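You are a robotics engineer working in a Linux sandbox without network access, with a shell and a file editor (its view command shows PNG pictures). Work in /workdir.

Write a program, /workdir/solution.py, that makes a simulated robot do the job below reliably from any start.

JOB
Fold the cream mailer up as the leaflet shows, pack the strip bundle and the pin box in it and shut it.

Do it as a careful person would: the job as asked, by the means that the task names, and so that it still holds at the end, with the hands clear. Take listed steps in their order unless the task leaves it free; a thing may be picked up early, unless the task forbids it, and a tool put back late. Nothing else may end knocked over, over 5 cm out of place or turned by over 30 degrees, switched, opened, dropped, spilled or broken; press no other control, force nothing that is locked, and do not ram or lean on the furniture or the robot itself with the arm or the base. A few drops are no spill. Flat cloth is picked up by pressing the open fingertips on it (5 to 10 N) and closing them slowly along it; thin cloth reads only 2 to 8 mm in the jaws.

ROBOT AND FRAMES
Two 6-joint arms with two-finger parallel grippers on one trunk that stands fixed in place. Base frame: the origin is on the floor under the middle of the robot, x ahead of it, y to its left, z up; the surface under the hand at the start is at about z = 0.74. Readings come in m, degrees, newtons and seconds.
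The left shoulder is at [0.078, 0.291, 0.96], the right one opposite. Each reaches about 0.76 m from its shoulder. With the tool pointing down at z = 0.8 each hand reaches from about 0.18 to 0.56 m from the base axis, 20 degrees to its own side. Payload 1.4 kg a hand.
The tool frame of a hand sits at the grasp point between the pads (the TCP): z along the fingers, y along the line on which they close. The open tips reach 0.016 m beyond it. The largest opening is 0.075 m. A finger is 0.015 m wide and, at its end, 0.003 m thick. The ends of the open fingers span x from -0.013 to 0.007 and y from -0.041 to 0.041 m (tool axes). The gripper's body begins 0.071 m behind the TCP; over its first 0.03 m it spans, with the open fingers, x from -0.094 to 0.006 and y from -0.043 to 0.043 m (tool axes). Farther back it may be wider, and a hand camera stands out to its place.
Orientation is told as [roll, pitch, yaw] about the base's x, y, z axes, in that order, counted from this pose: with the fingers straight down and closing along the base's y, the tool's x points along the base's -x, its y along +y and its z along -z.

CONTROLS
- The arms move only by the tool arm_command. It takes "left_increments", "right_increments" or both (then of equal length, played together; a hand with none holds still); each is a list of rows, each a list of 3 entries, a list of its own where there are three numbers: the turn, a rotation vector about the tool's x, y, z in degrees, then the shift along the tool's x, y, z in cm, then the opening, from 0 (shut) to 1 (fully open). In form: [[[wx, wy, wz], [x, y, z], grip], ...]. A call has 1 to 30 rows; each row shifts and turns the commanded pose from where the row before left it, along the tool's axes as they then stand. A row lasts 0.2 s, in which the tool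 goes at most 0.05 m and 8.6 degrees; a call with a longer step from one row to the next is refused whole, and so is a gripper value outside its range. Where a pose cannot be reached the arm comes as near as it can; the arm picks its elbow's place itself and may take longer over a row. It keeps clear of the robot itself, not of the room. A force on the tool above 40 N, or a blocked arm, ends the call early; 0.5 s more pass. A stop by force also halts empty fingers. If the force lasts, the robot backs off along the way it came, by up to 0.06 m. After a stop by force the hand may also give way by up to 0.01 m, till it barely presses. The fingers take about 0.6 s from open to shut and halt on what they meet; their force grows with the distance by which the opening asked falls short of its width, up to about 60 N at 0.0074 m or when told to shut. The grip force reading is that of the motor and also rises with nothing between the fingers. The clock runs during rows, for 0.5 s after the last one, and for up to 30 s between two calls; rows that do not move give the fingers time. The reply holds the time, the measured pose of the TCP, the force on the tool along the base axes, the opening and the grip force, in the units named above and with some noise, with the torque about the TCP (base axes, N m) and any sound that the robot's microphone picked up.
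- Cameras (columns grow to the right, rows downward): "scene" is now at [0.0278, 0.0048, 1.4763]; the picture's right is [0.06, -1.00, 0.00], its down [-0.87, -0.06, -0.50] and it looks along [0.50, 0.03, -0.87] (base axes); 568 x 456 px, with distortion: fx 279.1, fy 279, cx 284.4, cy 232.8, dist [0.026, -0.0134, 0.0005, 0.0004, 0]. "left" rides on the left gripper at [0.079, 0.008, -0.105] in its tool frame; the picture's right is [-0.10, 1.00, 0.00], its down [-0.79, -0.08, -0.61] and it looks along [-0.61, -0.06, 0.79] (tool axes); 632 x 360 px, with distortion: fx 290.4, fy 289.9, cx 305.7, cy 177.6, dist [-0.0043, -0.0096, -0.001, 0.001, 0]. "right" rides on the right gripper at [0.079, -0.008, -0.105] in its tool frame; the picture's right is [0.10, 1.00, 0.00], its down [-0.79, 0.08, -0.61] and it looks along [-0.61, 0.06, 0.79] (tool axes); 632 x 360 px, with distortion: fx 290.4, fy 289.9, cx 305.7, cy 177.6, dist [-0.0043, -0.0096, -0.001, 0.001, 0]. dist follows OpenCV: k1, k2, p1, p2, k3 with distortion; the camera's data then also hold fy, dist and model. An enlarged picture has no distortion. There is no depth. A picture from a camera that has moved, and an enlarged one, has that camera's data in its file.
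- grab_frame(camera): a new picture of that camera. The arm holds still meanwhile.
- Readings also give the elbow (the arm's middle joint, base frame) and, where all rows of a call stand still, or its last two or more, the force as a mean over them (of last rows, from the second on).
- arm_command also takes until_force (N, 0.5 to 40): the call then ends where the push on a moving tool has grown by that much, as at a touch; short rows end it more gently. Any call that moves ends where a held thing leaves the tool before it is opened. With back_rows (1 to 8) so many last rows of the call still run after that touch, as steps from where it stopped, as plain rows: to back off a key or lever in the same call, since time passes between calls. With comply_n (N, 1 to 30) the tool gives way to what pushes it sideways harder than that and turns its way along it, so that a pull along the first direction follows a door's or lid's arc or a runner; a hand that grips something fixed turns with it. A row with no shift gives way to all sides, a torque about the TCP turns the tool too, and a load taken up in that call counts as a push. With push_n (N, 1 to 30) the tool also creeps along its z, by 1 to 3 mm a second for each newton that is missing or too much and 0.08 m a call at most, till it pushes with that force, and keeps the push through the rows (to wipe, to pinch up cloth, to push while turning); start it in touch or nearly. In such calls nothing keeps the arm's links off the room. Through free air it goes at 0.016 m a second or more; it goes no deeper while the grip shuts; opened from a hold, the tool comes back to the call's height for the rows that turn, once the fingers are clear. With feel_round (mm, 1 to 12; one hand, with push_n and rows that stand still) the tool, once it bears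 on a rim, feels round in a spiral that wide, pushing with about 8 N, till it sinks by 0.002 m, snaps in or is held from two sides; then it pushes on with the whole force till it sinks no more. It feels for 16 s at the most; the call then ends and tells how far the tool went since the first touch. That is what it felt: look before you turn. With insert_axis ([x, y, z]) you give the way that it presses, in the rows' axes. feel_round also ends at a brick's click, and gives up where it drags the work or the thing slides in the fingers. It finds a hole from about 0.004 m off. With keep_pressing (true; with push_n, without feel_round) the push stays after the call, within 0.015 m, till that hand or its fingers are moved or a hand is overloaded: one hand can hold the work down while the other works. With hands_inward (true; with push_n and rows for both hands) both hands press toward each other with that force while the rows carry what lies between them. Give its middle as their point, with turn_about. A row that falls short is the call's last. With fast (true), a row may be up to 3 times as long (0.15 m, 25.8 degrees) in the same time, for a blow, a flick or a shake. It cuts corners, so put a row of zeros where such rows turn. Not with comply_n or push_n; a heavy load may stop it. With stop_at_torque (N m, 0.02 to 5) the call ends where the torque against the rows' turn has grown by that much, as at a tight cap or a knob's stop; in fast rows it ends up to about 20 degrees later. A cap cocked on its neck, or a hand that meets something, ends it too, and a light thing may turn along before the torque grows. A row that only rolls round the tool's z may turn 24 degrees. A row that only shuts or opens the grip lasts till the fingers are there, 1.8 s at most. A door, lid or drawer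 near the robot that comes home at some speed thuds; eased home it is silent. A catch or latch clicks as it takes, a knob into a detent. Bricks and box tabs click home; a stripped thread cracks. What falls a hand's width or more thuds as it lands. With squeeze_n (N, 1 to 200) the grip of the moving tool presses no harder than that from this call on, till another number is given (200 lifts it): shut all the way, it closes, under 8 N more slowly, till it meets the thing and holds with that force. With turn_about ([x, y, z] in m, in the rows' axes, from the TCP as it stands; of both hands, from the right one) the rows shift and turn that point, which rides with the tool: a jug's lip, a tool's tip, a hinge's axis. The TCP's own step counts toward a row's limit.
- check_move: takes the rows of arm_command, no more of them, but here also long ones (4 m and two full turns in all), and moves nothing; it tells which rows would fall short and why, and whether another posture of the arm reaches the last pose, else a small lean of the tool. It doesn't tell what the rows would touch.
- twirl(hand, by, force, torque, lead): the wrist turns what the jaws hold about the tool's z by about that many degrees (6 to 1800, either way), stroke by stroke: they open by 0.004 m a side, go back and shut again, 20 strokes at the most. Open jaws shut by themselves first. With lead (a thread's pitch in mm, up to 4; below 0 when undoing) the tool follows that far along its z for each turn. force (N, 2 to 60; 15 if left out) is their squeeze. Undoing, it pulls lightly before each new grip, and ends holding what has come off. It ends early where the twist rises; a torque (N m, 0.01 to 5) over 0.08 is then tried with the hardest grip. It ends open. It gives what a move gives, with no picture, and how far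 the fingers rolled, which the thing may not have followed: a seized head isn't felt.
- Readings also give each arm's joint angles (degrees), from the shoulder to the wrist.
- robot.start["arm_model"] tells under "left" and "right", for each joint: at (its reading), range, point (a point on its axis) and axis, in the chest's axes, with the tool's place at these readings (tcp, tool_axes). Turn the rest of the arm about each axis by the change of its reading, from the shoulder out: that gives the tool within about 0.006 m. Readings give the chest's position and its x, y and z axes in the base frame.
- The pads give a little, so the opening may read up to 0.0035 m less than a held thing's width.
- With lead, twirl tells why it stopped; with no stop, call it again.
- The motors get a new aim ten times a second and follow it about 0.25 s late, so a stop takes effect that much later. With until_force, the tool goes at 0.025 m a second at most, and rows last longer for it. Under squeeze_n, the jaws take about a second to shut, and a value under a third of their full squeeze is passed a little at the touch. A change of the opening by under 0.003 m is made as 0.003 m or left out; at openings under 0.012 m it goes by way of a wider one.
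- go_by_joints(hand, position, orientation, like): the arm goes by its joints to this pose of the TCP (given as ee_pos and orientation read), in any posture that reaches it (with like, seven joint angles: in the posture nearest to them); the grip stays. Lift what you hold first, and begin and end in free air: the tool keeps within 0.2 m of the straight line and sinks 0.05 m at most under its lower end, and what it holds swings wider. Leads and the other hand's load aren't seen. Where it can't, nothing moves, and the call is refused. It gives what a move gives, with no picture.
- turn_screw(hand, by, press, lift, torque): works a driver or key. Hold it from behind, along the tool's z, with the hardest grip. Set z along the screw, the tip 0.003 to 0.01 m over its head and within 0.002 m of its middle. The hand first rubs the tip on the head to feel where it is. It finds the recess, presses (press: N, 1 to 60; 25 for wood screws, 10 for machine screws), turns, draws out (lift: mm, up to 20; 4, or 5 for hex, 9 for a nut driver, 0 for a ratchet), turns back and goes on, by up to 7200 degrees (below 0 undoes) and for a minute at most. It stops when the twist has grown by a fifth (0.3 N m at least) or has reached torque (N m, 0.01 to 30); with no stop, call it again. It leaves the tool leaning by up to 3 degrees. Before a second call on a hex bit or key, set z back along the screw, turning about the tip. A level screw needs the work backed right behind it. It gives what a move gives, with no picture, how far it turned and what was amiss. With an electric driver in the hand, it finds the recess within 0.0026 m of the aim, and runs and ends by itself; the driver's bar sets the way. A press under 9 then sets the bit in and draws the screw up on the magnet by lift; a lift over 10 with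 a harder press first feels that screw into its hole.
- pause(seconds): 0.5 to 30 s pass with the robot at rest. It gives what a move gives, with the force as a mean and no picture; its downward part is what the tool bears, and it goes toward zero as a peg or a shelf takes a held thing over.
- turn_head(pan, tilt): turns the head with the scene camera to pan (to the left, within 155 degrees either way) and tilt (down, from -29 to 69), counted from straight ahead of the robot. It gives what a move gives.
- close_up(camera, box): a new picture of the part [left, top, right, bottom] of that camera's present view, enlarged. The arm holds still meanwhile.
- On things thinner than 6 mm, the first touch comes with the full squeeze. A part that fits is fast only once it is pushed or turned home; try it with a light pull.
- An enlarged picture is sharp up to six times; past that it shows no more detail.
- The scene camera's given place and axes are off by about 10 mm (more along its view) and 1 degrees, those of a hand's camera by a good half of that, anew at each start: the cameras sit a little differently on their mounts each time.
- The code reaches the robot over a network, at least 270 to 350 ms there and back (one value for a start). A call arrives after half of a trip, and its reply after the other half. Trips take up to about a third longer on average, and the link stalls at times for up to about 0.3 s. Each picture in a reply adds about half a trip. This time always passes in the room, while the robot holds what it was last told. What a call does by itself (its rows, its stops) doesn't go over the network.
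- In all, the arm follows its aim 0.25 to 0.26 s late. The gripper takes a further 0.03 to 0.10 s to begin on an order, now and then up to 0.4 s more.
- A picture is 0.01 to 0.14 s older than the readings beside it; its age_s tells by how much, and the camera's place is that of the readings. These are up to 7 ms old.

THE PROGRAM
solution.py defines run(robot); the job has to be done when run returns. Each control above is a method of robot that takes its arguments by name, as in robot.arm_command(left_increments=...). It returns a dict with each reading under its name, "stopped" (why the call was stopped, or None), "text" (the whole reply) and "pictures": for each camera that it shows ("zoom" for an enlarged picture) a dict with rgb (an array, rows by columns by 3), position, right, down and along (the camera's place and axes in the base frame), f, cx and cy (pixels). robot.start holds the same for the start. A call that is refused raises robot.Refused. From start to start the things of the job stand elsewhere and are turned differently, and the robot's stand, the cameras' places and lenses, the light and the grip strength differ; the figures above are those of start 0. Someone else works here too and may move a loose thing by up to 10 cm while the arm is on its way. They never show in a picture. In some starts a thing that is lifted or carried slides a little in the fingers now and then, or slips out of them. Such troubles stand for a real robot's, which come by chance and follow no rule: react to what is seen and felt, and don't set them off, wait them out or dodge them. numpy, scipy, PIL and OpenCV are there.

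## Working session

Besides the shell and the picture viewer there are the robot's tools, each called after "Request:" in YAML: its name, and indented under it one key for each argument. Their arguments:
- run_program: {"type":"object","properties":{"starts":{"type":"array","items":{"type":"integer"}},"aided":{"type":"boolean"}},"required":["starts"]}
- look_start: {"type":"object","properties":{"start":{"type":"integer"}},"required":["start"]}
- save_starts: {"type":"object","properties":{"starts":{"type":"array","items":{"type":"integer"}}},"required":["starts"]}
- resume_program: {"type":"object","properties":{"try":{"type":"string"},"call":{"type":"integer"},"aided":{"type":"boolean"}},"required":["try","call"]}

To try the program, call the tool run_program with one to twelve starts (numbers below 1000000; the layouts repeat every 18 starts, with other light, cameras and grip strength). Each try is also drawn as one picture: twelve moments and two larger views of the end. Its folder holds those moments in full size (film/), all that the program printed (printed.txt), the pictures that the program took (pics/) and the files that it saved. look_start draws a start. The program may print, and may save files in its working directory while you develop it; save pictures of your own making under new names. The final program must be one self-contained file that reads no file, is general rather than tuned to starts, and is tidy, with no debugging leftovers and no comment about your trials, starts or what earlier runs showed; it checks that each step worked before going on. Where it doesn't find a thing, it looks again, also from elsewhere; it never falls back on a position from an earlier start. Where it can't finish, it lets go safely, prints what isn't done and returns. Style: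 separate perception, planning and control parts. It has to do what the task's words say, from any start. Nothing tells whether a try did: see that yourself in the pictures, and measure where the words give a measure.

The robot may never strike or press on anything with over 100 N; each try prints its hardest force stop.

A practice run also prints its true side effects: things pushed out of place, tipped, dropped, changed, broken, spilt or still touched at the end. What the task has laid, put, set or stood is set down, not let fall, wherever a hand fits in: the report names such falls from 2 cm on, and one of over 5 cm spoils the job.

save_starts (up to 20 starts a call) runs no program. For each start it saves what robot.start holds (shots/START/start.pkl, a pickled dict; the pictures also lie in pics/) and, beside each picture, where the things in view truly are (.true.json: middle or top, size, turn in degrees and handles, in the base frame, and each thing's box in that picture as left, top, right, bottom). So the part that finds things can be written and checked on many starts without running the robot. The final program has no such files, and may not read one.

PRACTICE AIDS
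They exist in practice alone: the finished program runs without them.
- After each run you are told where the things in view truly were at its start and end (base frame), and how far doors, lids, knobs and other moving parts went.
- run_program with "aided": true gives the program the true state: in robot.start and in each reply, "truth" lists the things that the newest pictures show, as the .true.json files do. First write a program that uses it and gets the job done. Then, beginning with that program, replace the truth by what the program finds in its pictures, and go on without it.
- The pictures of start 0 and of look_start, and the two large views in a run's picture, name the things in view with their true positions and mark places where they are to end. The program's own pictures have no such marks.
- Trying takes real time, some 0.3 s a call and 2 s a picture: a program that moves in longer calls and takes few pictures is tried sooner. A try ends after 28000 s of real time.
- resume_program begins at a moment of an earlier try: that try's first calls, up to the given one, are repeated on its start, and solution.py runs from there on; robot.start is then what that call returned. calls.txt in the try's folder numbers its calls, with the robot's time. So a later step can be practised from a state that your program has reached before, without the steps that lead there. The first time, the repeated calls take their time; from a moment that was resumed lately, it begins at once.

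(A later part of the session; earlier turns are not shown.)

```bash
cd /workdir && cat src/c_vision.py; cat dev/dev.py dev/s1.py
```

```text
# ================================================================ perception

def paint(image, uv, value):
    """Fills the hull of some places in an image."""
    if len(uv) > 2:
        cv2.fillConvexPoly(image, cv2.convexHull(np.rint(uv * 8).astype(np.int32)), value, shift=3)


class View:
    """A picture, with its camera's lens and pose (x right, y down, z along)."""

    def __init__(self, picture):
        self.rgb = np.asarray(picture['rgb'])
        U, _, V = np.linalg.svd(np.c_[picture['right'], picture['down'], picture['along']])
        self.told = pose(U @ V, picture['position'])
        self.T = self.told.copy()
        self.f = np.array([picture['f'], picture.get('fy', picture['f'])], float)
        self.c = np.array([picture['cx'], picture['cy']], float)
        self.dist = np.array(picture.get('dist', np.zeros(5)), float)
        self.size = np.array(self.rgb.shape[1::-1])
        self.smooth = cv2.GaussianBlur(self.rgb.astype(np.float32), (0, 0), 0.7)
        logs = np.log(self.smooth + 25)
        self.light, self.tint, self.redness = logs[..., 0], logs[..., 0] - logs[..., 2], logs[..., 0] - logs[..., 1]
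        self.warm = self.card = self.blue = None
        self.hidden = np.zeros(self.rgb.shape[:2], bool)
        self.spread = spread(1e-4, 1e-3)

    def local(self, points):
        return (points - self.T[:3, 3]) @ self.T[:3, :3]

    def pixel(self, C):
        z = np.maximum(C[..., 2], 1e-3)
        x, y = np.clip(C[..., 0] / z, -1.6, 1.6), np.clip(C[..., 1] / z, -1.6, 1.6)
        k1, k2, p1, p2, k3 = self.dist
        r2 = x * x + y * y
        k = 1 + r2 * (k1 + r2 * (k2 + r2 * k3))
        xy = np.stack([x * k + 2 * p1 * x * y + p2 * (r2 + 2 * x * x),
                       y * k + p1 * (r2 + 2 * y * y) + 2 * p2 * x * y], -1)
        return xy * self.f + self.c

    def project(self, points):
        return self.pixel(self.local(points))

    def rays(self, uv):
        uv = np.asarray(uv, float)
        C = np.concatenate([(uv - self.c) / self.f, np.ones(uv.shape[:-1] + (1,))], -1)
        for _ in range(5):
            C[..., :2] += (uv - self.pixel(C)) / self.f
        return C @ self.T[:3, :3].T

    def on_plane(self, uv, z):
        d = self.rays(uv)
        return self.T[:3, 3] + d * ((z - self.T[2, 3]) / d[..., 2:])

    def sample(self, image, uv):
        return ndimage.map_coordinates(image, [uv[..., 1], uv[..., 0]], order=1, mode='nearest')

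    def open_at(self, uv, margin=3):
        inside = np.all((uv > margin) & (uv < self.size - 1 - margin), -1)
        ij = np.clip(np.rint(uv).astype(int), 0, self.size - 1)
        return inside & ~self.hidden[ij[..., 1], ij[..., 0]]

    def slope(self, points, normals):
        """How far each point moves along its image normal (pixels) for a shift of the point (m)."""
        C, n = self.local(points), normals * self.f
        return (np.c_[n, -np.sum(n * C[:, :2], 1) / C[:, 2]] / C[:, 2:]) @ self.T[:3, :3].T

    def cover(self, parts):
        """The pixels that some convex parts take up."""
        mask = np.zeros(self.hidden.shape, np.uint8)
        for part in parts:
            C = self.local(part)
            paint(mask, self.pixel(C[C[:, 2] > 0.004]), 1)
        return mask > 0

    def hide(self, parts):
        self.hidden |= ndimage.binary_dilation(self.cover(parts), iterations=3)

    def table_tint(self, parts=()):
        """The tint of the bare table in this camera's pictures."""
        uv = self.project(lattice(np.arange(0.28, 0.62, 0.005), np.arange(-0.3, 0.6, 0.005), [TABLE]).reshape(-1, 3))
        uv = uv[self.open_at(uv) & (self.sample(self.cover(parts).astype(float), uv) == 0)]
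        if len(uv) < 50:
            raise Trouble('the table is not in view')
        return np.percentile(self.sample(self.tint, uv), 35)

    def weigh(self, table_tint):
        """Tells card from table: it is warmer in colour, or so bright that it has lost its colour. Glare also pales what is blue."""
        self.warm = self.tint - table_tint + 0.25 * np.clip((self.smooth[..., 0] - 232) / 23, 0, 1)
        self.card = np.clip((self.warm - 0.08) / 0.04, -1, 1)
        blue = self.smooth[..., 2] + 25
        self.blue = blue * (1 - np.exp(self.tint - table_tint)) - np.interp(blue, (190, 260), (17, 0))
        return self

    def hide_balls(self, balls):
        mask, C = np.zeros(self.hidden.shape, np.uint8), self.local(balls[:, :3])
        for (u, v), centre, radius in zip(self.pixel(C), C, balls[:, 3]):
            if centre[2] > 0.4 * np.linalg.norm(centre):
                cv2.circle(mask, (round(u), round(v)), round(self.f[0] * (radius + 0.003) / centre[2]), 1, -1)
        self.hidden |= mask > 0


def find_edges(view, image, uv, normals, reach):
    """Along each normal, the offset in pixels of the best high-to-low step, and whether there is one."""
    s = np.arange(-reach - 1, reach + 1.01, 0.5)
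    line = uv[:, None] + normals[:, None] * s[None, :, None]
    across = normals[:, None, ::-1] * [1, -1]
    value = sum(view.sample(image, line + k * across) for k in (-1.5, 0, 1.5)) / 3
    drop = value[:, :-4] - value[:, 4:]
    s = s[2:-2]
    peak = (drop[:, 1:-1] >= drop[:, :-2]) & (drop[:, 1:-1] >= drop[:, 2:]) & view.open_at(line[:, 3:-3])
    score = np.where(peak, np.minimum(drop[:, 1:-1], 0.2) * np.exp(-0.5 * (s[1:-1] / reach) ** 2), 0)
    k = score.argmax(1) + 1
    i = np.arange(len(k))
    a, b, c = drop[i, k - 1], drop[i, k], drop[i, k + 1]
    fine = np.clip(0.5 * (a - c) / np.minimum(a - 2 * b + c, -1e-9), -0.5, 0.5)
    return s[k] + 0.5 * fine, score.max(1) > 0.03


def robust_step(J, errors, H0, pull, reach):
    """One step of a fit that discounts stray edges; gives the step and its information matrix."""
    step = np.zeros(len(H0))
    for scale in (reach, 0.5 * reach, 0.3 * reach, 0.3 * reach):
        w = 1 / (1 + ((errors - J @ step) / max(scale, 0.7)) ** 2) ** 2 / max(1.0, 0.4 * reach) ** 2
        H = H0 + J.T @ (J * w[:, None])
        step = np.linalg.solve(H, J.T @ (w * errors) - H0 @ pull)
    return step, H


# The outline of one finger as the hand's camera sees it: tool x, distance from the pad, tool z (mm).
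FINGER_OUTLINE = np.array([(-45, 1.7, -29), (-7.2, 0, 16), (6, 0, 16), (6, 2.6, 16), (6.1, 7.3, -10.6), (6.6, 24.5, -52.9)])
TIP = np.array([0, 0, 0.016])


def fit_mount(view, mount, width):
    """The camera's pose in the tool frame, from where the open fingers show. None if they do not."""
    cuts = [(i, (k + 0.5) / count) for i, count in enumerate((14, 4, 1, 10, 14)) for k in range(count)]
    along = np.array([FINGER_OUTLINE[i + 1] - FINGER_OUTLINE[i] for i, _ in cuts]) * MM
    points = np.array([FINGER_OUTLINE[i] * MM + s * d for (i, s), d in zip(cuts, along)]) + Y * width / 2
    points, along = np.r_[points, points * [1, -1, 1]], np.r_[along, along * [-1, 1, -1]]
    dark = -np.log(view.smooth.mean(2) + 60)
    H0 = np.diag(spread(0.5, 6) ** -2)
    view.T = mount.copy()
    for reach in (30, 25, 20, 14, 10, 6, 4, 3, 2, 2):
        uv = view.project(points)
        t = view.project(points + 0.01 * along) - uv
        normals = t[:, ::-1] * [1, -1] / np.linalg.norm(t, axis=1, keepdims=True)
        normals *= np.sign(normals[25, 0])
        offset, ok = find_edges(view, dark, uv, normals, reach)
        g = view.slope(points, normals)
        step, _ = robust_step(-np.c_[np.cross(points - TIP, g), g][ok], offset[ok], H0, untwist(view.T, mount, TIP), reach)
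        view.T = twist(step, TIP) @ view.T
    return view.T.copy() if np.mean(ok & (np.abs(offset) < 1.2)) > 0.8 else None


def hand_parts(width):
    """The gripper as convex parts (corner points in the tool frame)."""
    sections = [(16, -7.2, 0, 2.6), (-10.6, -29.5, 1, 7.3), (-38, -53, 2, 18.5), (-56, -94, 2.5, 25), (-64, -94, 2.5, 25)]
    rings = [block((back, 6.3), (inner, outer), (z,)) + Y * width / 2 for z, back, inner, outer in sections]
    finger = [np.r_[a, b] for a, b in zip(rings, rings[1:])]
    rack = max(48, width / 2 / MM + 25)
    return finger + [part * [1, -1, 1] for part in finger] + [
        block((-96, 8), (-rack, rack), (-62, -92)), block((-74, -14), (-30, 30), (-92, -190)),
        block((72, 98), (-14, 14), (-100, -130)), block((-14, 72), (-8, 8), (-116, -130))]


def unhidden(frames, eye, points, owners):
    """Which of some points on the mailer no other panel hides."""
    ok = np.ones(len(points), bool)
    for k, name in enumerate(NAMES):
        W = inverse(frames[name])
        e, q = carried(W, eye), carried(W, points)
        near = np.flatnonzero(ok & (owners != k) & (q[:, 2] * np.sign(e[2]) < 0.5 * HALF))
        s = (e[2] - HALF * np.sign(e[2])) / (e[2] - q[near, 2])
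        ok[near[in_polygon(e[:2] + s[:, None] * (q[near, :2] - e[:2]), SHAPE.outline[name])]] = False
    return ok


Edges = namedtuple('Edges', 'points uv normals owners offsets found cover')


def seek_edges(mailer, view, reach):
    """The mailer's edges as a view should show them, and how far off it does show them.

    Its outline is a step in colour; a cut edge that faces the camera is a dark stripe."""
    frames, eye = mailer.frames(), view.T[:3, 3]
    F = np.array([frames[name] for name in NAMES])[SHAPE.owners]
    P = np.einsum('nij,nj->ni', F[:, :3, :3], SHAPE.points) + F[:, :3, 3]
    out, face = np.einsum('nij,nj->ni', F[:, :3, :3], SHAPE.normals), F[:, :3, 2]
    dot = lambda a, b: np.sum(a * b, 1, keepdims=True)
    lift = HALF * face * np.sign(dot(face, eye - P))
    across = np.cross(np.cross(face, out), P - eye)
    across /= np.linalg.norm(across, axis=1, keepdims=True) + 1e-9
    across *= np.sign(dot(across, np.where(dot(out, eye - P) > 0, -lift, out)))
    uv = view.project(P)
    along = view.project(P + MM * np.cross(face, out)) - uv
    n = along[:, ::-1] * [1, -1] / (np.linalg.norm(along, axis=1, keepdims=True) + 1e-9)
    n *= np.sign(dot(n, view.project(P + MM * across) - uv))
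    stripe = dot(n, view.project(P - lift) - view.project(P + lift))
    crease, cover = SHAPE.creases, view.cover(mailer.slabs())
    covered = lambda points, normals: view.sample(cover.astype(np.float32), view.project(points) + 3 * normals) > 0.3
    rim = P + np.where(crease[:, None], HALF * across, -lift * np.sign(stripe))
    dark = ~crease & (stripe[:, 0] > 0.8)
    dark[dark] = unhidden(frames, eye, (P + MM * out)[dark], SHAPE.owners[dark])
    kinds = [(view.warm, rim, n, ~covered(rim, n)), (view.warm, P - HALF * across, -n, crease & ~covered(P - HALF * across, -n)),
             (view.light, P + lift, n, dark), (view.light, rim, -n, dark & covered(rim, n))]
    columns = []
    for image, points, normals, wanted in kinds:
        uv = view.project(points)
        use = wanted & view.open_at(uv) & (view.local(points)[:, 2] > 0.03)
        columns.append((points[use], uv[use], normals[use], SHAPE.owners[use], *find_edges(view, image, uv[use], normals[use], reach)))
    return Edges(*map(np.concatenate, zip(*columns)), cover)


def fit_mailer(start, views, box_spread, angle_spread, reaches=(10, 6, 4, 3, 2, 2)):
    """Moves the mailer, its creases and the cameras till the cut edges lie on those in the pictures."""
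    m = Mailer(start.T, start.angles)
    nf = len(FOLDS)
    size = 6 + nf + 6 * len(views)
    sd = np.concatenate([box_spread, np.radians([angle_spread.get(name, 0.01) for name in FOLDS])] + [v.spread for v in views])
    first = [v.T.copy() for v in views]
    for reach in reaches:
        frames = m.frames()
        pull = np.concatenate([untwist(m.T, start.T, m.T[:3, 3]), np.radians([m.angles[k] - start.angles[k] for k in FOLDS])]
                              + [untwist(v.T, T, v.T[:3, 3]) for v, T in zip(views, first)])
        rows, errors, m.support = [], [], []
        for i, v in enumerate(views):
            P, _, n, owner, offset, ok, _ = seek_edges(m, v, reach)
            m.support.append((int(np.sum(ok & (np.abs(offset) < 1.5))), len(ok)))
            P, n, owner = P[ok], n[ok], owner[ok]
            g = v.slope(P, n)
            J = np.zeros((len(P), size))
            J[:, :6] = np.c_[np.cross(P - m.T[:3, 3], g), g]
            for j, name in enumerate(FOLDS):
                T, (at, axis) = frames[name], SHAPE.hinge[name]
                J[:, 6 + j] = SHAPE.moved_by[owner, j] * (np.cross(P - carried(T, at), g) @ (T[:3, :3] @ axis))
            J[:, 6 + nf + 6 * i:12 + nf + 6 * i] = -np.c_[np.cross(P - v.T[:3, 3], g), g]
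            rows.append(J)
            errors.append(offset[ok])
        step, H = robust_step(np.vstack(rows), np.concatenate(errors), np.diag(sd ** -2), pull, reach)
        m.T = twist(step[:6], m.T[:3, 3]) @ m.T
        for j, name in enumerate(FOLDS):
            m.angles[name] += math.degrees(step[6 + j])
        for i, v in enumerate(views):
            v.T = twist(step[6 + nf + 6 * i:12 + nf + 6 * i], v.T[:3, 3]) @ v.T
    m.cov = np.linalg.inv(H)
    return m


def agreement(mailer, views):
    """How well the pictures bear a state of the mailer out: edges found, less those missed, and card where card should be."""
    total = 0
    for view in views:
        edges = seek_edges(mailer, view, 2.5)
        pixel = np.linalg.norm(view.T[:3, 3] - mailer.T[:3, 3]) / view.f[0]
        total += np.sum(2 * edges.found * np.exp(-0.5 * (edges.offsets / 1.5) ** 2) - 0.8)
        total += view.card[edges.cover & ~view.hidden].sum() * (pixel / 0.007) ** 2
    return total


def search_folds(mailer, views, ranges):
    """Tries each doubtful crease over its range of angles, and keeps those that suit the pictures best.

    A side flap is tried straight and bent, as it rests after it was rolled part of the way or all of it."""
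    for name, (low, high) in ranges.items():
        bends = [{'top' + name[-1]: top, 'inner' + name[-1]: inner} for top, inner in ((2, 2), (25, 25), (48, 62), (78, 101))]
        trials = [mailer.with_angles({name: angle, **bend}) for angle in np.arange(low, high + 1, 2.5) for bend in (bends if 'outer' in name else [{}])]
        mailer = max(trials, key=lambda trial: agreement(trial, views) - 0.05 * abs(trial.angles[name] - mailer.angles[name]))
    return mailer


def refit(mailer, views, ranges):
    """The mailer near where it is taken to be, with the creases that have a range of angles given, as the pictures show it."""
    box_spread, cameras, loose = spread((0.2, 0.2, 2), (5, 5, 1)), [view.T for view in views], dict.fromkeys(mailer.loose(), 1.5)
    ranges = {name: ends for name, ends in ranges.items() if name in loose}
    rough = fit_mailer(mailer, views, box_spread, {**loose, **{name: (high - low) / 2 for name, (low, high) in ranges.items()}})
    fine = fit_mailer(search_folds(rough, views, ranges), views, box_spread, loose, (4, 3, 2, 2))
    fine.angles.update({name: angle for name, angle in mailer.angles.items() if name not in loose})
    for view, T in zip(views[1:], cameras[1:]):
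        view.T = T
    return fine


def match_parts(view, score, parts, T, turns, reach, step):
    """Shifts and turns a thing, made of (convex part, weight), to where it covers the highest scores. Gives its pose and how well it fits."""
< truncated lines 286-301 >
....sum()))
    return max(results, key=lambda result: result[0])[1:]


def find_mailer(mailer, view, reach, turns):
    """The mailer, folded as it is taken to be, wherever within reach a view shows it best."""
    parts = [(slab, 1) for slab in Mailer(np.eye(4), mailer.angles).slabs()]
    T, _ = match_parts(view, view.card, parts, mailer.T, np.arange(-turns, turns, 3), reach, 0.004)
    return Mailer(T, mailer.angles)


def find_item(name, view, T, reach):
    """Where a thing to pack lies, within reach of a pose: the bundle has two red ends, the pin box is blue. None if it does not show."""
    length, width, height = np.array(ITEMS[name]) / 2
    slab = lambda a, b, margin=0: block((a - margin, b + margin), (-width - margin, width + margin), (-height, height))
    parts = [(slab(-length, length, 9), -0.6), (slab(-length, length), 1)]
    if name == 'strip bundle':
        score, parts = (view.redness - 0.4) / 0.15, parts + [(slab(-0.3 * length, 0.3 * length), 0)]
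    else:
        score = view.blue / 7
    score = np.clip(ndimage.grey_closing(score, 3), -1, 1)
    T, _ = match_parts(view, score, parts, T, np.arange(0, 180, 6), reach, 0.003)
    T, fit = match_parts(view, score, parts, T, np.arange(-7, 7.1, 1), 0.012, 0.001)
    return T if fit > 0.45 else None


class Surroundings:
    """What else stands on the table, from a picture of it all, and the front edge.

    What lies round the items is low; what hides the view far back is tall; the rest are heaps."""
    LOW, HEAP, TALL, STEP = TABLE + 0.028, TABLE + 0.075, TABLE + 0.3, 0.004

    def __init__(self, view, mailer, items):
        self.xs, self.ys = np.arange(0.1, 0.95, self.STEP), np.arange(-0.6, 0.8, self.STEP)
        places = lattice(self.xs, self.ys, [TABLE])[:, :, 0]
        uv, x = view.project(places), places[..., 0]
        on_mailer = ndimage.binary_dilation(view.cover(mailer.slabs()), iterations=4)
        seen = view.open_at(uv) & (view.sample(on_mailer.astype(float), uv) == 0)
        light, warm = view.sample(view.light, uv), view.sample(view.warm, uv)
        marks = seen & ((ndimage.gaussian_gradient_magnitude(light, 1) > 0.035) | (np.abs(warm) > 0.1))
        middle = seen & (np.abs(places[..., 1] - 0.1) < 0.38)
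        barred = (np.sum(marks & middle, 1) > 0.7 * middle.sum(1)) & (self.xs < 0.35)
        self.front = self.xs[barred].max(initial=self.xs[0])
        self.marks = marks & (x > self.front + 0.01)
        closed = ndimage.binary_fill_holes(ndimage.binary_closing(self.marks, iterations=4))
        solid = closed & ndimage.binary_dilation(ndimage.binary_opening(closed, np.ones((9, 9))), iterations=5)
        labels, _ = ndimage.label(solid)
        near_items = cdist(places.reshape(-1, 3), [T[:3, 3] for T in items]).min(1).reshape(x.shape) < 0.06
        low = solid & np.isin(labels, labels[near_items]) | near_items
        behind, bearing = solid & ~low & (x > 0.4), np.degrees(np.arctan2(places[..., 1] - view.T[1, 3], x - view.T[0, 3]))
        tall = behind & np.isin(np.rint(bearing), np.rint(bearing[behind & (x > 0.87), None]) + np.arange(-3, 4))
        self.to_low, self.to_heap, self.to_tall = map(self.distances, (low, behind, tall))

    def distances(self, mask):
        """How far each cell is from a mask; below zero inside it."""
        return (ndimage.distance_transform_edt(~mask) - ndimage.distance_transform_edt(mask)) * self.STEP

    def cells(self, points):
        return tuple(np.clip(np.rint((points[..., k] - axis[0]) / self.STEP).astype(int), 0, len(axis) - 1) for k, axis in enumerate((self.xs, self.ys)))

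    def clearance(self, points, low=True):
        """How far points are from these things, or from all but the low ones."""
        cells, kinds = self.cells(points), [(self.to_tall, self.TALL), (self.to_heap, self.HEAP)] + low * [(self.to_low, self.LOW)]
        gaps = [(far[cells], points[..., 2] - top) for far, top in kinds]
        return np.min([np.where(above > 0, np.hypot(np.maximum(beside, 0), above), beside) for beside, above in gaps], 0)


# ---- development helpers
import pickle, os, glob, sys, types, builtins, traceback
class _Mod(types.ModuleType):
    def __getattr__(self, k):
        try: return globals()[k]
        except KeyError: raise AttributeError(k)
def _hook():
    sys.modules['<run_path>'] = _Mod('<run_path>')
if __name__ == '<run_path>':
    def print(*a, **k):
        with open('log.txt', 'a') as f: builtins.print(*a, file=f, **k)
else: _hook()
def upgrade(S):
    if not hasattr(S, 'to_heap'):
        P = lattice(S.xs, S.ys); x = P[..., 0]; behind = S.to_tall < 0; bearing = np.degrees(np.arctan2(P[..., 1] - .005, x - .028))
        S.to_heap, S.to_tall = S.to_tall, S.distances(behind & np.isin(np.rint(bearing), np.rint(bearing[behind & (x > 0.87), None]) + np.arange(-3, 4)))
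    return S
def dump(x, name): _hook(); pickle.dump(x, open(name, 'wb'))
np.set_printoptions(precision=2, suppress=True, linewidth=200)
TRUE = {'front': 'front wall', 'back': 'back wall', 'lid': 'lid', 'tuck': 'tuck flap'}
for _t, _w in (('+', 'right'), ('-', 'left')):
    TRUE.update({'ear_f' + _t: _w + ' front ear', 'ear_b' + _t: _w + ' back ear', 'outer' + _t: _w + ' outer wall', 'top' + _t: _w + ' wall top', 'inner' + _t: _w + ' inner wall', 'wing' + _t: _w + ' lid wing'})
def things(reply): return {t['name'].replace('cream mailer ', ''): t for t in reply.get('truth', [])}
def true_angles(reply):
    t = things(reply); return {k: t[n]['now'] for k, n in TRUE.items() if n in t}
def true_pose(reply):
    m = things(reply)['cream mailer']; return pose(turn(Z, m['yaw']), np.r_[m['centre'][:2], 0.7415])
def overlay(mailer, view, scale=1):
    im = cv2.resize(view.rgb, None, fx=scale, fy=scale, interpolation=cv2.INTER_CUBIC).copy()
    im[cv2.resize(view.hidden.astype(np.uint8), None, fx=scale, fy=scale) > 0, 2] = 90
    e = seek_edges(mailer, view, 2)
    for p, good in zip((e.uv + 0.5) * scale - 0.5, e.found & (np.abs(e.offsets) < 1.5)):
        cv2.circle(im, tuple(np.rint(p * 8).astype(int)), 9, (0, 200, 0) if good else (255, 0, 0), -1, cv2.LINE_AA, 3)
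    return im
_call = Link.call
def _logged(self, name, **kw):
    r = _call(self, name, **kw); self.n = getattr(self, 'n', 0) + 1
    if 'truth' in r: self.truth = r
    for l in r['text'].split('\n'):
        k = l.split(':')[0]
        if name in ('arm_command', 'pause', 'go_by_joints') and not any(k.endswith(e) for e in ('time_s', 'ee_pos', 'orientation', 'wrist_force', 'mean force', 'torque', 'width', 'gripper_force', 'joint angles', 'elbow', 'z of', 'chest position', 'chest axes', 'tilt', 'pressing with')): print('   #', self.n, l[:250])
    return r
Link.call = _logged
HIDE = set()
def ang(link, *names):
    a = {k: v for k, v in true_angles(link.truth).items() if k not in HIDE}; m = things(link.truth).get('cream mailer')
    return ' '.join(f'{k}={v:.0f}' for k, v in a.items() if (k in names if names else abs(v) > 0.7)) + (f" | {m['centre']} {m['yaw']} t{m['tilt']}" if m else '')
def show(arm, tag=''):
    d = untwist(arm.pose(), arm.pose_at(arm.wanted), carried(arm.pose(), TIP))
    print(f'{arm.link.n:3d} {tag:10s} miss', (d[3:] * 1000).round(1), np.degrees(d[:3]).round(1), 'F', arm.read('wrist_force'), 'w', arm.read('width'), 'g', arm.read('gripper_force'), ang(arm.link))
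def _key(r): return '/workdir/states/%.1f_%s.pkl' % (r['time_s'], '_'.join('%.4f' % x for x in list(r['left_ee_pos']) + list(r['right_ee_pos'])))
def save(job, tag):
    link = job.link; link.call('pause', seconds=0.5); robot = link.robot; link.robot = None
    reading, truth = link.reading, link.__dict__.pop('truth', None); head = job.eyes.head
    for k in ('rgb', 'smooth', 'light', 'tint', 'redness', 'warm', 'card', 'blue'): setattr(head, k, None)
    dump(job, _key(reading)); link.robot = robot
    if truth: link.truth = truth
    print(f'== checkpoint {tag}: call {link.n}', os.path.basename(_key(reading)))
def load(robot):
    if not robot.start['time_s']: return None
    want = np.r_[robot.start['time_s'] * 0.003, robot.start['left_ee_pos'], robot.start['right_ee_pos']]
    far = lambda f: np.linalg.norm(np.array(os.path.basename(f)[:-4].split('_'), float) * [0.003, 1, 1, 1, 1, 1, 1] - want)
    name = min(glob.glob('/workdir/states/*.pkl'), key=far); print('resumed from', name, round(far(name), 4))
    _hook(); job = pickle.load(open(name, 'rb')); job.link.robot = robot; job.link.reading = robot.start; job.link.n = 0; job.eyes.around and upgrade(job.eyes.around); job.link.__dict__.setdefault('clicks', 0)
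    return job
VERBOSE, FIX = [False], [False]
_play = Job.play
def _shown(self, arm, stops, **kw):
    _play(self, arm, stops, **kw)
    if VERBOSE[0]: show(arm, arm.side[0] + ' ' + sys._getframe(1).f_code.co_name[:8])
Job.play = _shown
def slim(v):
    return dict(jpg=cv2.imencode('.png', v.rgb)[1], hidden=np.packbits(v.hidden), **{k: getattr(v, k).copy() for k in ('told', 'T', 'f', 'c', 'dist', 'spread')}, tint=getattr(v, 'tt', 0))
def fat(d):
    T = d['told']; v = View(dict(rgb=cv2.imdecode(d['jpg'], 1), right=T[:3, 0], down=T[:3, 1], along=T[:3, 2], position=T[:3, 3], f=d['f'][0], fy=d['f'][1], cx=d['c'][0], cy=d['c'][1], dist=d['dist']))
    v.T, v.spread = d['T'].copy(), d['spread']; v.hidden = np.unpackbits(d['hidden'])[:v.hidden.size].reshape(v.hidden.shape) > 0
    return v.weigh(d['tint'])
_masked = Eyes.masked
def _kept(self, view, camera):
    v = _masked(self, view, camera); v.tt = self.tints[camera]; KEPT.append((v, slim(v)))
    r = self.link.reading
    TRUTHS.update(things(getattr(self.link, 'truth', {})))
    return v
KEPT, TRUTHS = [], {}
Eyes.masked = _kept
def true_box(eyes):
    if 'cream mailer' not in TRUTHS: return None
    t = {'truth': [dict(v, name=k) for k, v in TRUTHS.items()]}
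    return Mailer(getattr(eyes, 'G', np.eye(4)) @ true_pose(t), {**eyes.box.angles, **true_angles(t)})
_look = Eyes.look
def _looked(self, arm=None, free=None):
    m = self.box; m = Mailer(m.T, m.angles); KEPT.clear(); TRUTHS.clear(); far = _look(self, arm, free); r = self.box; t = true_box(self)
    err = (untwist(r.T, t.T, t.T[:3, 3]) / spread(1, 1))[2:5].round(1) if t else ''
    known = true_angles({'truth': [dict(v, name=k) for k, v in TRUTHS.items()]})
    off = {k: v for k, v in known.items() if k not in (free or {}) and abs(v - r.angles[k]) > 5}
    print(f'{self.link.n:3d}  look {arm.side[0] if arm else "-"}', *[f'{a}/{b}' for a, b in r.support], f'moved {far * 1000:.0f} err', err, ' '.join(f'{n}={r.angles[n]:.0f}({known.get(n, np.nan):.0f})' for n in free or {}), '|', ' '.join(f'{n}={r.angles[n]:.0f}({v:.0f})' for n, v in off.items()))
    dump((dict(T=m.T, angles=m.angles), [d for v, d in KEPT], free, t and dict(T=t.T, angles=t.angles, known=known), sys._getframe(1).f_code.co_name + '/' + sys._getframe(2).f_code.co_name), f'look_{self.link.n:03d}.pkl')
    if FIX[0] and t and (apart(t.T, r.T) > .006 or any(abs(known.get(k, r.angles[k]) - r.angles[k]) > 5 for k in free or {})):
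        print('     FIXED'); self.box = Mailer(t.T if apart(t.T, r.T) > .006 else r.T, {**r.angles, **{k: known[k] for k in free or {} if k in known}}); far = apart(m.T, self.box.T)
    return far
Eyes.look = _looked
_survey = Eyes.survey
def _surveyed(self, pan):
    TRUTHS.clear(); _survey(self, pan); t = true_box(self)
    if t: self.G = self.box.T @ inverse(t.T)
    print('survey', self.box.support, spot_of(self.box.T), 'front', round(self.around.front, 3), [item_err(self, n) for n in ITEMS])
Eyes.survey = _surveyed
def item_err(eyes, n):
    if n not in TRUTHS: return None
    t = TRUTHS[n]; T = eyes.items[n]
    return (*((T[:3, 3] - carried(eyes.G, t['centre'])) * 1000).round().astype(int).tolist(), round((heading(T[:3, 0]) - heading(eyes.G[:3, 0]) - t['yaw'] + 90) % 180 - 90))
_find = Eyes.find
def _found(self, name, arm=None):
    KEPT.clear(); TRUTHS.clear()
    try: T = _find(self, name, arm)
    finally: dump((name, [d for v, d in KEPT], dict(TRUTHS), getattr(self, 'G', None)), f'find_{self.link.n:03d}.pkl')
    print(f'{self.link.n:3d}  find', name, len(KEPT), T is not None and (spot_of(T), item_err(self, name))); return T
Eyes.find = _found
_place = Planner.place
def _placed(self, work):
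    T, c = _place(self, work); line = ('     place', spot_of(T).round(3).tolist(), round(float(c)), 'strain', round(float(self.strain(work)(spot_of(T)))))
    if line != LASTP[0]: print(*line)
    LASTP[0] = line; return T, c
LASTP = [0]
Planner.place = _placed
_cal = Job.calibrate
def _calibrated(self, arm):
    try: _cal(self, arm)
    finally: print('   cal', arm.side, arm.offset.round(1), (untwist(arm.stand, np.eye(4), arm.base + Z) / spread(1, 1)).round(1))
Job.calibrate = _calibrated
def snap(job, r=.2): job.eyes.from_head(job.box.at(0, 20, 40), r)
def trouble(job, e):
    print('TROUBLE', e, [f'{f.name}:{f.lineno}' for f in traceback.extract_tb(e.__traceback__) if not f.name.startswith('_')])
    if job.box: snap(job, .3); print('    ', ang(job.link) if hasattr(job.link, 'truth') else '', [a.read('width').item() for a in job.link.arms])
_clear = Job.clear
def _cleared(self, keep_hold):
    e = sys.exc_info()[1]
    if e: trouble(self, e)
    _clear(self, keep_hold)
Job.clear = _cleared
def steps(robot, last=99, verbose=(), fix=False, retry=True):
    job = load(robot) or Job(robot); FIX[0] = fix
    for k, step in list(enumerate(job.steps()))[getattr(job, 'next', 0):last + 1]:
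        print(f'--- {k} {step.text}  t={job.link.reading["time_s"]:.0f}'); VERBOSE[0] = k in verbose
        if retry:
            if not job.attempt(step): print('GAVE UP'); return job
        else:
            try: step.action()
            except Trouble as e: trouble(job, e); return job
        job.next = k + 1; save(job, k); HIDE.update(set(FOLDS) - set(job.box.loose()))
    HIDE.clear(); print('END', ang(job.link) if hasattr(job.link, 'truth') else '', job.link.reading['time_s'])
    return job
_drive = Link.drive
CHUNK = [0, None, ()]
def _chunked(self, orders, **kw):
    n, job, names = CHUNK
    if not n or sys._getframe(1).f_code.co_name == 'swing': return _drive(self, orders, **kw)
    total = len(next(iter(orders.values()))[0])
    for i in range(0, total, n):
        _drive(self, {a: (q[i:i + n], w[i:i + n]) for a, (q, w) in orders.items()}, **kw)
        t = things(self.truth); B = job.eyes.G @ true_pose(self.truth) if 'cream mailer' in t else job.box.T
        tips = ' '.join(f'{a.side[0]}{(carried(inverse(B) @ a.pose(), TIP) * 1000).round().astype(int)} w{a.read("width") * 1000:.0f} F{(B[:3, :3].T @ a.read("wrist_force")).round().astype(int)}' for a in self.arms if a in orders)
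        print(f'{self.n:3d}', tips, ang(self, *names).split('|')[0], 'box', (untwist(B, job.box.T, B[:3, 3]) / spread(1, 1))[2:5].round().astype(int), 't', t.get('cream mailer', {}).get('tilt'))
Link.drive = _chunked
def chunk(job, n, *names): CHUNK[:] = n, job, names
def run(robot):
    steps(robot, 99, verbose=range(99), fix=False)
```

```bash
cd /workdir && cat src/e_arm.py; cat brief.sh seg.sh ck.sh; ls runs | tail -12
```

```text
# ================================================================ control

JOINTS = [0, 1, 3, 4, 5, 6]                                # the readings that belong to real joints
GAIN = np.array([80.0, 80, 80, 10, 10, 10])                # N m per radian of lag
FRICTION = np.array([0.4, 0.85, 0.55, 0.65, 0.55, 0.5])    # degrees by which a joint trails its command
PLATFORM = (0.167, 0.86)                                   # the robot's own platform reaches so far ahead and so high
LEEWAY = 8                                                 # mm or degrees by which a stop may lie out of reach
PLAY = np.array([0.155, 0, 0, 0, 0, 0])                    # degrees by which a link trails its motor


class Chain:
    """An arm's joints as the robot describes them."""

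    def __init__(self, model, chest):
        self.zero = np.array(model['at'])[JOINTS]
        self.limits = np.array(model['range'])[JOINTS]
        self.points = np.array(model['point'])[JOINTS] + chest
        self.axes = np.array([unit(model['axis'][j]) for j in JOINTS])
        U, _, V = np.linalg.svd(np.array(model['tool_axes']).T)
        self.tool = pose(U @ V, np.array(model['tcp']) + chest)
        tool, points, axes = self.place(np.array([0, 0, 90, 90, 90, 0.0]))
        wrist = np.r_[points[5, :2], points[4, 2]]
        forearm = points[3] - points[2]
        self.root = np.r_[points[0, :2], points[1, 2]]
        self.wrist = carried(inverse(tool), wrist)
        self.links = [points[1, 0] - points[0, 0], points[2, 2] - points[1, 2], np.linalg.norm(forearm), points[3, 2] - wrist[2]]
        self.crank = math.atan2(forearm[2], forearm[0])
        self.sense = np.sign([axes[0, 2], 1, 1, 1, axes[4, 0], axes[5, 2]])

    def place(self, q):
        """For one posture or an array of them: the tool pose, a point on each joint's axis, and the axes."""
        T, points, axes = np.broadcast_to(np.eye(4), q.shape[:-1] + (4, 4)), [], []
        for k, (point, axis) in enumerate(zip(self.points, self.axes)):
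            points.append(T[..., :3, :3] @ point + T[..., :3, 3])
            axes.append(T[..., :3, :3] @ axis)
            T = T @ swung(axis, q[..., k] - self.zero[k], point)
        return T @ self.tool, np.stack(points, -2), np.stack(axes, -2)

    def solve(self, T, offset):
        """Readings for tool poses (one or an array), and the degrees to spare: below 0 out of reach."""
        R = T[..., :3, :3]
        wrist = T[..., :3, 3] + R @ self.wrist - self.root
        yaw = np.arctan2(wrist[..., 1], wrist[..., 0])
        out = np.stack([np.cos(yaw), np.sin(yaw), 0 * yaw], -1)
        along, aside = np.sum(R[..., 2] * out, -1), np.sum(R[..., 2] * np.cross(Z, out), -1)
        pitch = np.arctan2(along, -R[..., 2, 2])
        normal = out * np.cos(pitch)[..., None] + Z * np.sin(pitch)[..., None]
        roll = np.arctan2(np.sum(R[..., 1] * normal, -1), -np.sum(R[..., 0] * normal, -1))
        r = np.hypot(wrist[..., 0], wrist[..., 1]) - self.links[0] - self.links[3] * np.sin(pitch)
        h = wrist[..., 2] + self.links[3] * np.cos(pitch)
        upper, fore, d = self.links[1], self.links[2], np.hypot(r, h)
        cosine = (d * d - upper ** 2 - fore ** 2) / (2 * upper * fore)
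        bend = np.arccos(np.clip(cosine, -1, 1))
        shoulder = np.arctan2(r, h) - np.arctan2(fore * np.sin(bend), upper + fore * np.cos(bend))
        elbow = bend + self.crank
        q = np.degrees(np.stack([yaw, shoulder, elbow, -pitch - shoulder - elbow, np.arcsin(np.clip(aside, -1, 1)), -roll], -1))
        q = q * self.sense + [0, 0, 0, 180, 90, 0] - offset
        spare = np.minimum(q - self.limits[:, 0], self.limits[:, 1] - q).min(-1)
        return q, np.minimum(spare, (upper + fore - d) / MM - 4)


class Link:
    """The robot, with its latest readings."""

    def __init__(self, robot):
        self.robot, self.reading, self.arms, self.clicks = robot, robot.start, [], 0

    def call(self, name, **arguments):
        try:
            reply = getattr(self.robot, name)(**arguments)
        except self.robot.Refused as refusal:
            raise Trouble(f'{name} was refused: {refusal}') from refusal
        if 'left_ee_pos' in reply:
            self.reading = reply
        self.clicks += ''.join(re.findall(r'heard:.*', reply['text'])).count('click')
        return reply

    def drive(self, orders, **options):
        """Plays commanded postures and openings ({arm: (postures, openings)}, of equal length) in as few calls as may be."""
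        goals = {arm: arm.chain.place(np.clip(postures, *arm.chain.limits.T))[0] for arm, (postures, _) in orders.items()}
        widths = {arm: openings for arm, (_, openings) in orders.items()}
        done, total = 0, len(next(iter(goals.values())))
        while done < total:
            rows, sources = {arm: [] for arm in goals}, []
            for i in range(done, total):
                count = math.ceil(max(max(1, np.linalg.norm(goal[i, :3, 3] - arm.aim[:3, 3]) / 0.048,
                                          angle_between(arm.aim, goal[i]) / 8.3) for arm, goal in goals.items()))
                if len(sources) + count > 30:
                    break
                sources += [i] * count
                for arm, goal in goals.items():
                    arm.width = float(np.clip(widths[arm][i], 0, OPEN))
                    for T in [between(arm.aim, goal[i], (k + 1) / count) for k in range(count)]:
                        D, arm.aim = inverse(arm.aim) @ T, T
                        rows[arm].append([np.degrees(turn_vector(D[:3, :3])).tolist(), (100 * D[:3, 3]).tolist(), arm.width / OPEN])
            reply = self.call('arm_command', **{f'{arm.side}_increments': rows[arm] for arm in goals}, **options)
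            stopped, done = reply['stopped'] or '', sources[-1] + 1
            shortfalls = re.findall(r'short by ([\d.]+) m and ([\d.]+) degrees', reply['text'])
            if 'left the tool' in stopped:
                # A stop sets what is commanded of both arms to where they are; both take up their orders again.
                row = re.search(r'row (\d+)', stopped)
                done = sources[int(row.group(1)) - 1] if row else done - 1
                for arm in self.arms:
                    goals.setdefault(arm, np.tile(arm.aim, (total, 1, 1)))
                    widths.setdefault(arm, [arm.width] * total)
                    arm.aim, arm.adrift = arm.chain.place(arm.read('joint angles')[JOINTS])[0], True
            elif stopped or 'would meet' in reply['text'] or any(float(far) > 0.008 or float(turned) > 6 for far, turned in shortfalls):
                for arm in self.arms if stopped else goals:
                    arm.take_up()
                    arm.adrift = True
                raise Trouble(f'the arm was stopped: {stopped or "out of reach"}')
            elif shortfalls:
                for arm in goals:
                    arm.adrift = True


class Arm:
    """One arm, moved in true coordinates: the errors of its readings, its friction and its give are allowed for."""

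    def __init__(self, link, side):
        self.link, self.side = link, side
        link.arms.append(self)
        start = link.reading
        self.chain = Chain(start['arm_model'][side], np.array(start['chest position']))
        self.base = self.chain.points[0] * [1, 1, 0]
        self.offset, self.stand, self.lead = np.zeros(6), np.eye(4), np.zeros(6)
        self.mount = inverse(self.pose()) @ View(start['pictures'][side]).told
        self.width = float(self.read('width'))
        self.adrift, self.load = False, np.zeros((0, 4))
        self.take_up()

    def read(self, name):
        return np.array(self.link.reading[f'{self.side}_{name}'])

    def angles(self):
        return self.read('joint angles')[JOINTS] - PLAY * np.clip(self.lead / FRICTION, -1, 1)

    def pose_at(self, q):
        return self.stand @ self.chain.place(q + self.offset)[0]

    def pose(self):
        return self.pose_at(self.angles())

    def take_up(self):
        """Takes the present posture for what is wanted and commanded."""
        self.lead = np.zeros(6)
        self.wanted = self.angles()
        self.aim = self.chain.place(self.wanted)[0]
        self.last = Stop(self.pose(), self.width)

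    def regain(self):
        """After a stop the commanded pose is known only roughly; in free air it is set outright."""
        roll, pitch, yaw = Rotation.from_matrix(self.aim[:3, :3] * [-1, 1, -1]).as_euler('xyz', degrees=True)
        self.link.call('go_by_joints', hand=self.side, position=self.aim[:3, 3].tolist(), orientation=[roll, pitch, yaw],
                       like=self.read('joint angles').tolist())
        self.adrift = False

    def miss(self):
        """How far the fingertips are from where they are wanted."""
        return np.linalg.norm(carried(self.pose(), TIP) - carried(self.pose_at(self.wanted), TIP))

    def solve(self, T):
        """The readings at which the tool truly has these poses, and the degrees to spare."""
        return self.chain.solve(inverse(self.stand) @ T, self.offset)

    def give(self, q, push, at):
        """How far each joint has to be commanded past its place for the tool to exert a force."""
        T, points, axes = self.chain.place(q + self.offset)
        return np.degrees(np.cross(axes, carried(T, at) - points) @ push / GAIN)

    def balls(self, postures, width):
        """The hand and the arm in some postures as balls (x, y, z, radius); the hand's come first."""
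        T, points, _ = self.chain.place(np.atleast_2d(postures) + self.offset)
        hand = np.r_[hand_balls(width), self.load]
        limbs = [points[:, a] + s * (points[:, b] - points[:, a]) for a, b, count in ((4, 3, 2), (3, 2, 6), (2, 1, 4))
                 for s in np.arange(count) / count]
        centres = np.concatenate([carried(T, hand[:, :3]), np.stack(limbs, 1)], 1)
        radii = np.r_[hand[:, 3], np.full(len(limbs), 0.045)]
        return np.dstack([carried(self.stand, centres), np.tile(radii, (len(T), 1))])

    def off_stand(self, balls):
        """How far sets of balls keep from the robot's platform and from this arm's foot."""
        at = carried(inverse(self.stand), balls[..., :3])
        foot = np.maximum(np.linalg.norm((at - self.base)[..., :2], axis=-1) - 0.075, at[..., 2] - 1.0)
        return (np.minimum(np.maximum(at[..., 0] - PLATFORM[0], at[..., 2] - PLATFORM[1]), foot) - balls[..., 3]).min(-1)

    def leeway(self, T, around, low=True, width=0.03):
        """For an array of tool poses: the least of what the joints have to spare (degrees) and of the hand's clearances (mm)."""
        hand = hand_balls(width)
        centres = carried(T, hand[:, :3])
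        balls = np.concatenate([centres, np.broadcast_to(hand[:, 3:], centres.shape[:-1] + (1,))], -1)
        gap = np.minimum(self.off_stand(balls), (around.clearance(centres, low) - hand[:, 3]).min(-1))
        return np.minimum(self.solve(T)[1], gap / MM)

    def commands(self, postures, extras=0):
        """What to command for a run of postures: each is led by the joints' friction."""
        commands = []
        for q in postures:
            self.lead = np.clip(self.lead + 4 * (q - self.wanted), -FRICTION, FRICTION)
            self.wanted = q
            commands.append(q + self.lead)
        return np.array(commands) + extras

    def orders(self, stops):
        """The commands and openings for some stops."""
        postures, spare = self.solve(np.array([stop.T for stop in stops]))
        if spare.min() < -LEEWAY:
            raise Trouble(f'the {self.side} arm does not reach')
        gives = np.array([self.give(q, stop.push, stop.at) for q, stop in zip(postures, stops)])
        self.last = stops[-1]
        return self.commands(postures, gives), [stop.width for stop in stops]

    def follow(self, stops, **options):
        """Runs through stops, one to a row."""
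        self.link.drive({self: self.orders(stops)}, **options)

    def swing(self, postures, width):
        """Goes through postures by the joints."""
        way = [self.wanted]
        for q in postures:
            a, far = way[-1], np.linalg.norm(self.pose_at(q)[:3, 3] - self.pose_at(way[-1])[:3, 3])
            count = math.ceil(max(1, far / 0.036, np.abs(q - a).max() / 7))
            way += [a + s * (q - a) for s in np.r_[np.arange(1, count), count - 0.3, count] / count]
        self.last = Stop(self.pose_at(way[-1]), width)
        self.link.drive({self: (self.commands(way[1:]), [width] * len(way[1:]))})

    def calibrate(self, sightings):
        """Fits the joints' offsets and the arm's stand to pairs of readings and true camera poses."""
        def apply(x):
            self.offset, self.stand = 3 * x[:6], twist(x[6:] * spread((0.3, 0.3, 1.4), (18, 14, 4)), self.base + Z)

        def misfit(x):
            apply(x)
            misses = [untwist(T, self.pose_at(q) @ self.mount, carried(self.pose_at(q), TIP)) for q, T in sightings]
            return np.r_[(np.array(misses) / spread(0.25, 0.8)).ravel(), x]

        apply(least_squares(misfit, np.zeros(12), loss='soft_l1', f_scale=3).x)


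#!/bin/bash
# brief.sh [run]: troubles of the newest run(s)
cd /workdir; p=${1:-$(ls runs | tail -1 | cut -d_ -f1)}
for d in runs/${p}_*; do echo "=== $d"; awk '/^--- /{s=$0} /TROUBLE/{print s; print; getline; print; next} /GAVE UP|^END|while clearing|Error/{print}' $d/log.txt | cut -c1-${W:-220} | head -${N:-14}; grep -A8 Traceback $d/printed.txt | tail -6 | cut -c1-200; done
#!/bin/bash
# seg.sh run from to [width]: log lines by call number
cd /workdir; awk -v a=$2 -v b=$3 '{n=($1=="#")?$2:$1; if(n+0>0) c=n+0} c>=a&&c<=b' runs/$1*/log.txt | grep -v '^== ' | sed -E 's/\] \[[-0-9. ]+\] F/] F/; s/ +/ /g; s/ (wing[+-]|lid|tuck|top-|outer-|inner-|ear_b-)=-?[0-7]\b//g' | cut -c1-${4:-190}
#!/bin/bash
# ck.sh: checkpoints of the newest run as resume call numbers
cd /workdir; for d in runs/$(ls runs | tail -1 | cut -d_ -f1)_*; do echo $d $(grep "== checkpoint" $d/log.txt | sed 's/== checkpoint //; s/ [^ ]*pkl$//; s/ call //') " first call: $(head -1 $d/calls.txt)  pauses: $(grep pause $d/calls.txt | tail -12 | cut -d' ' -f1 | tr '\n' ' ')"; done
079_start34
080_start1
081_start1
082_start19
082_start22
082_start26
082_start28
082_start30
082_start33
082_start36
082_start41
083_start41
```

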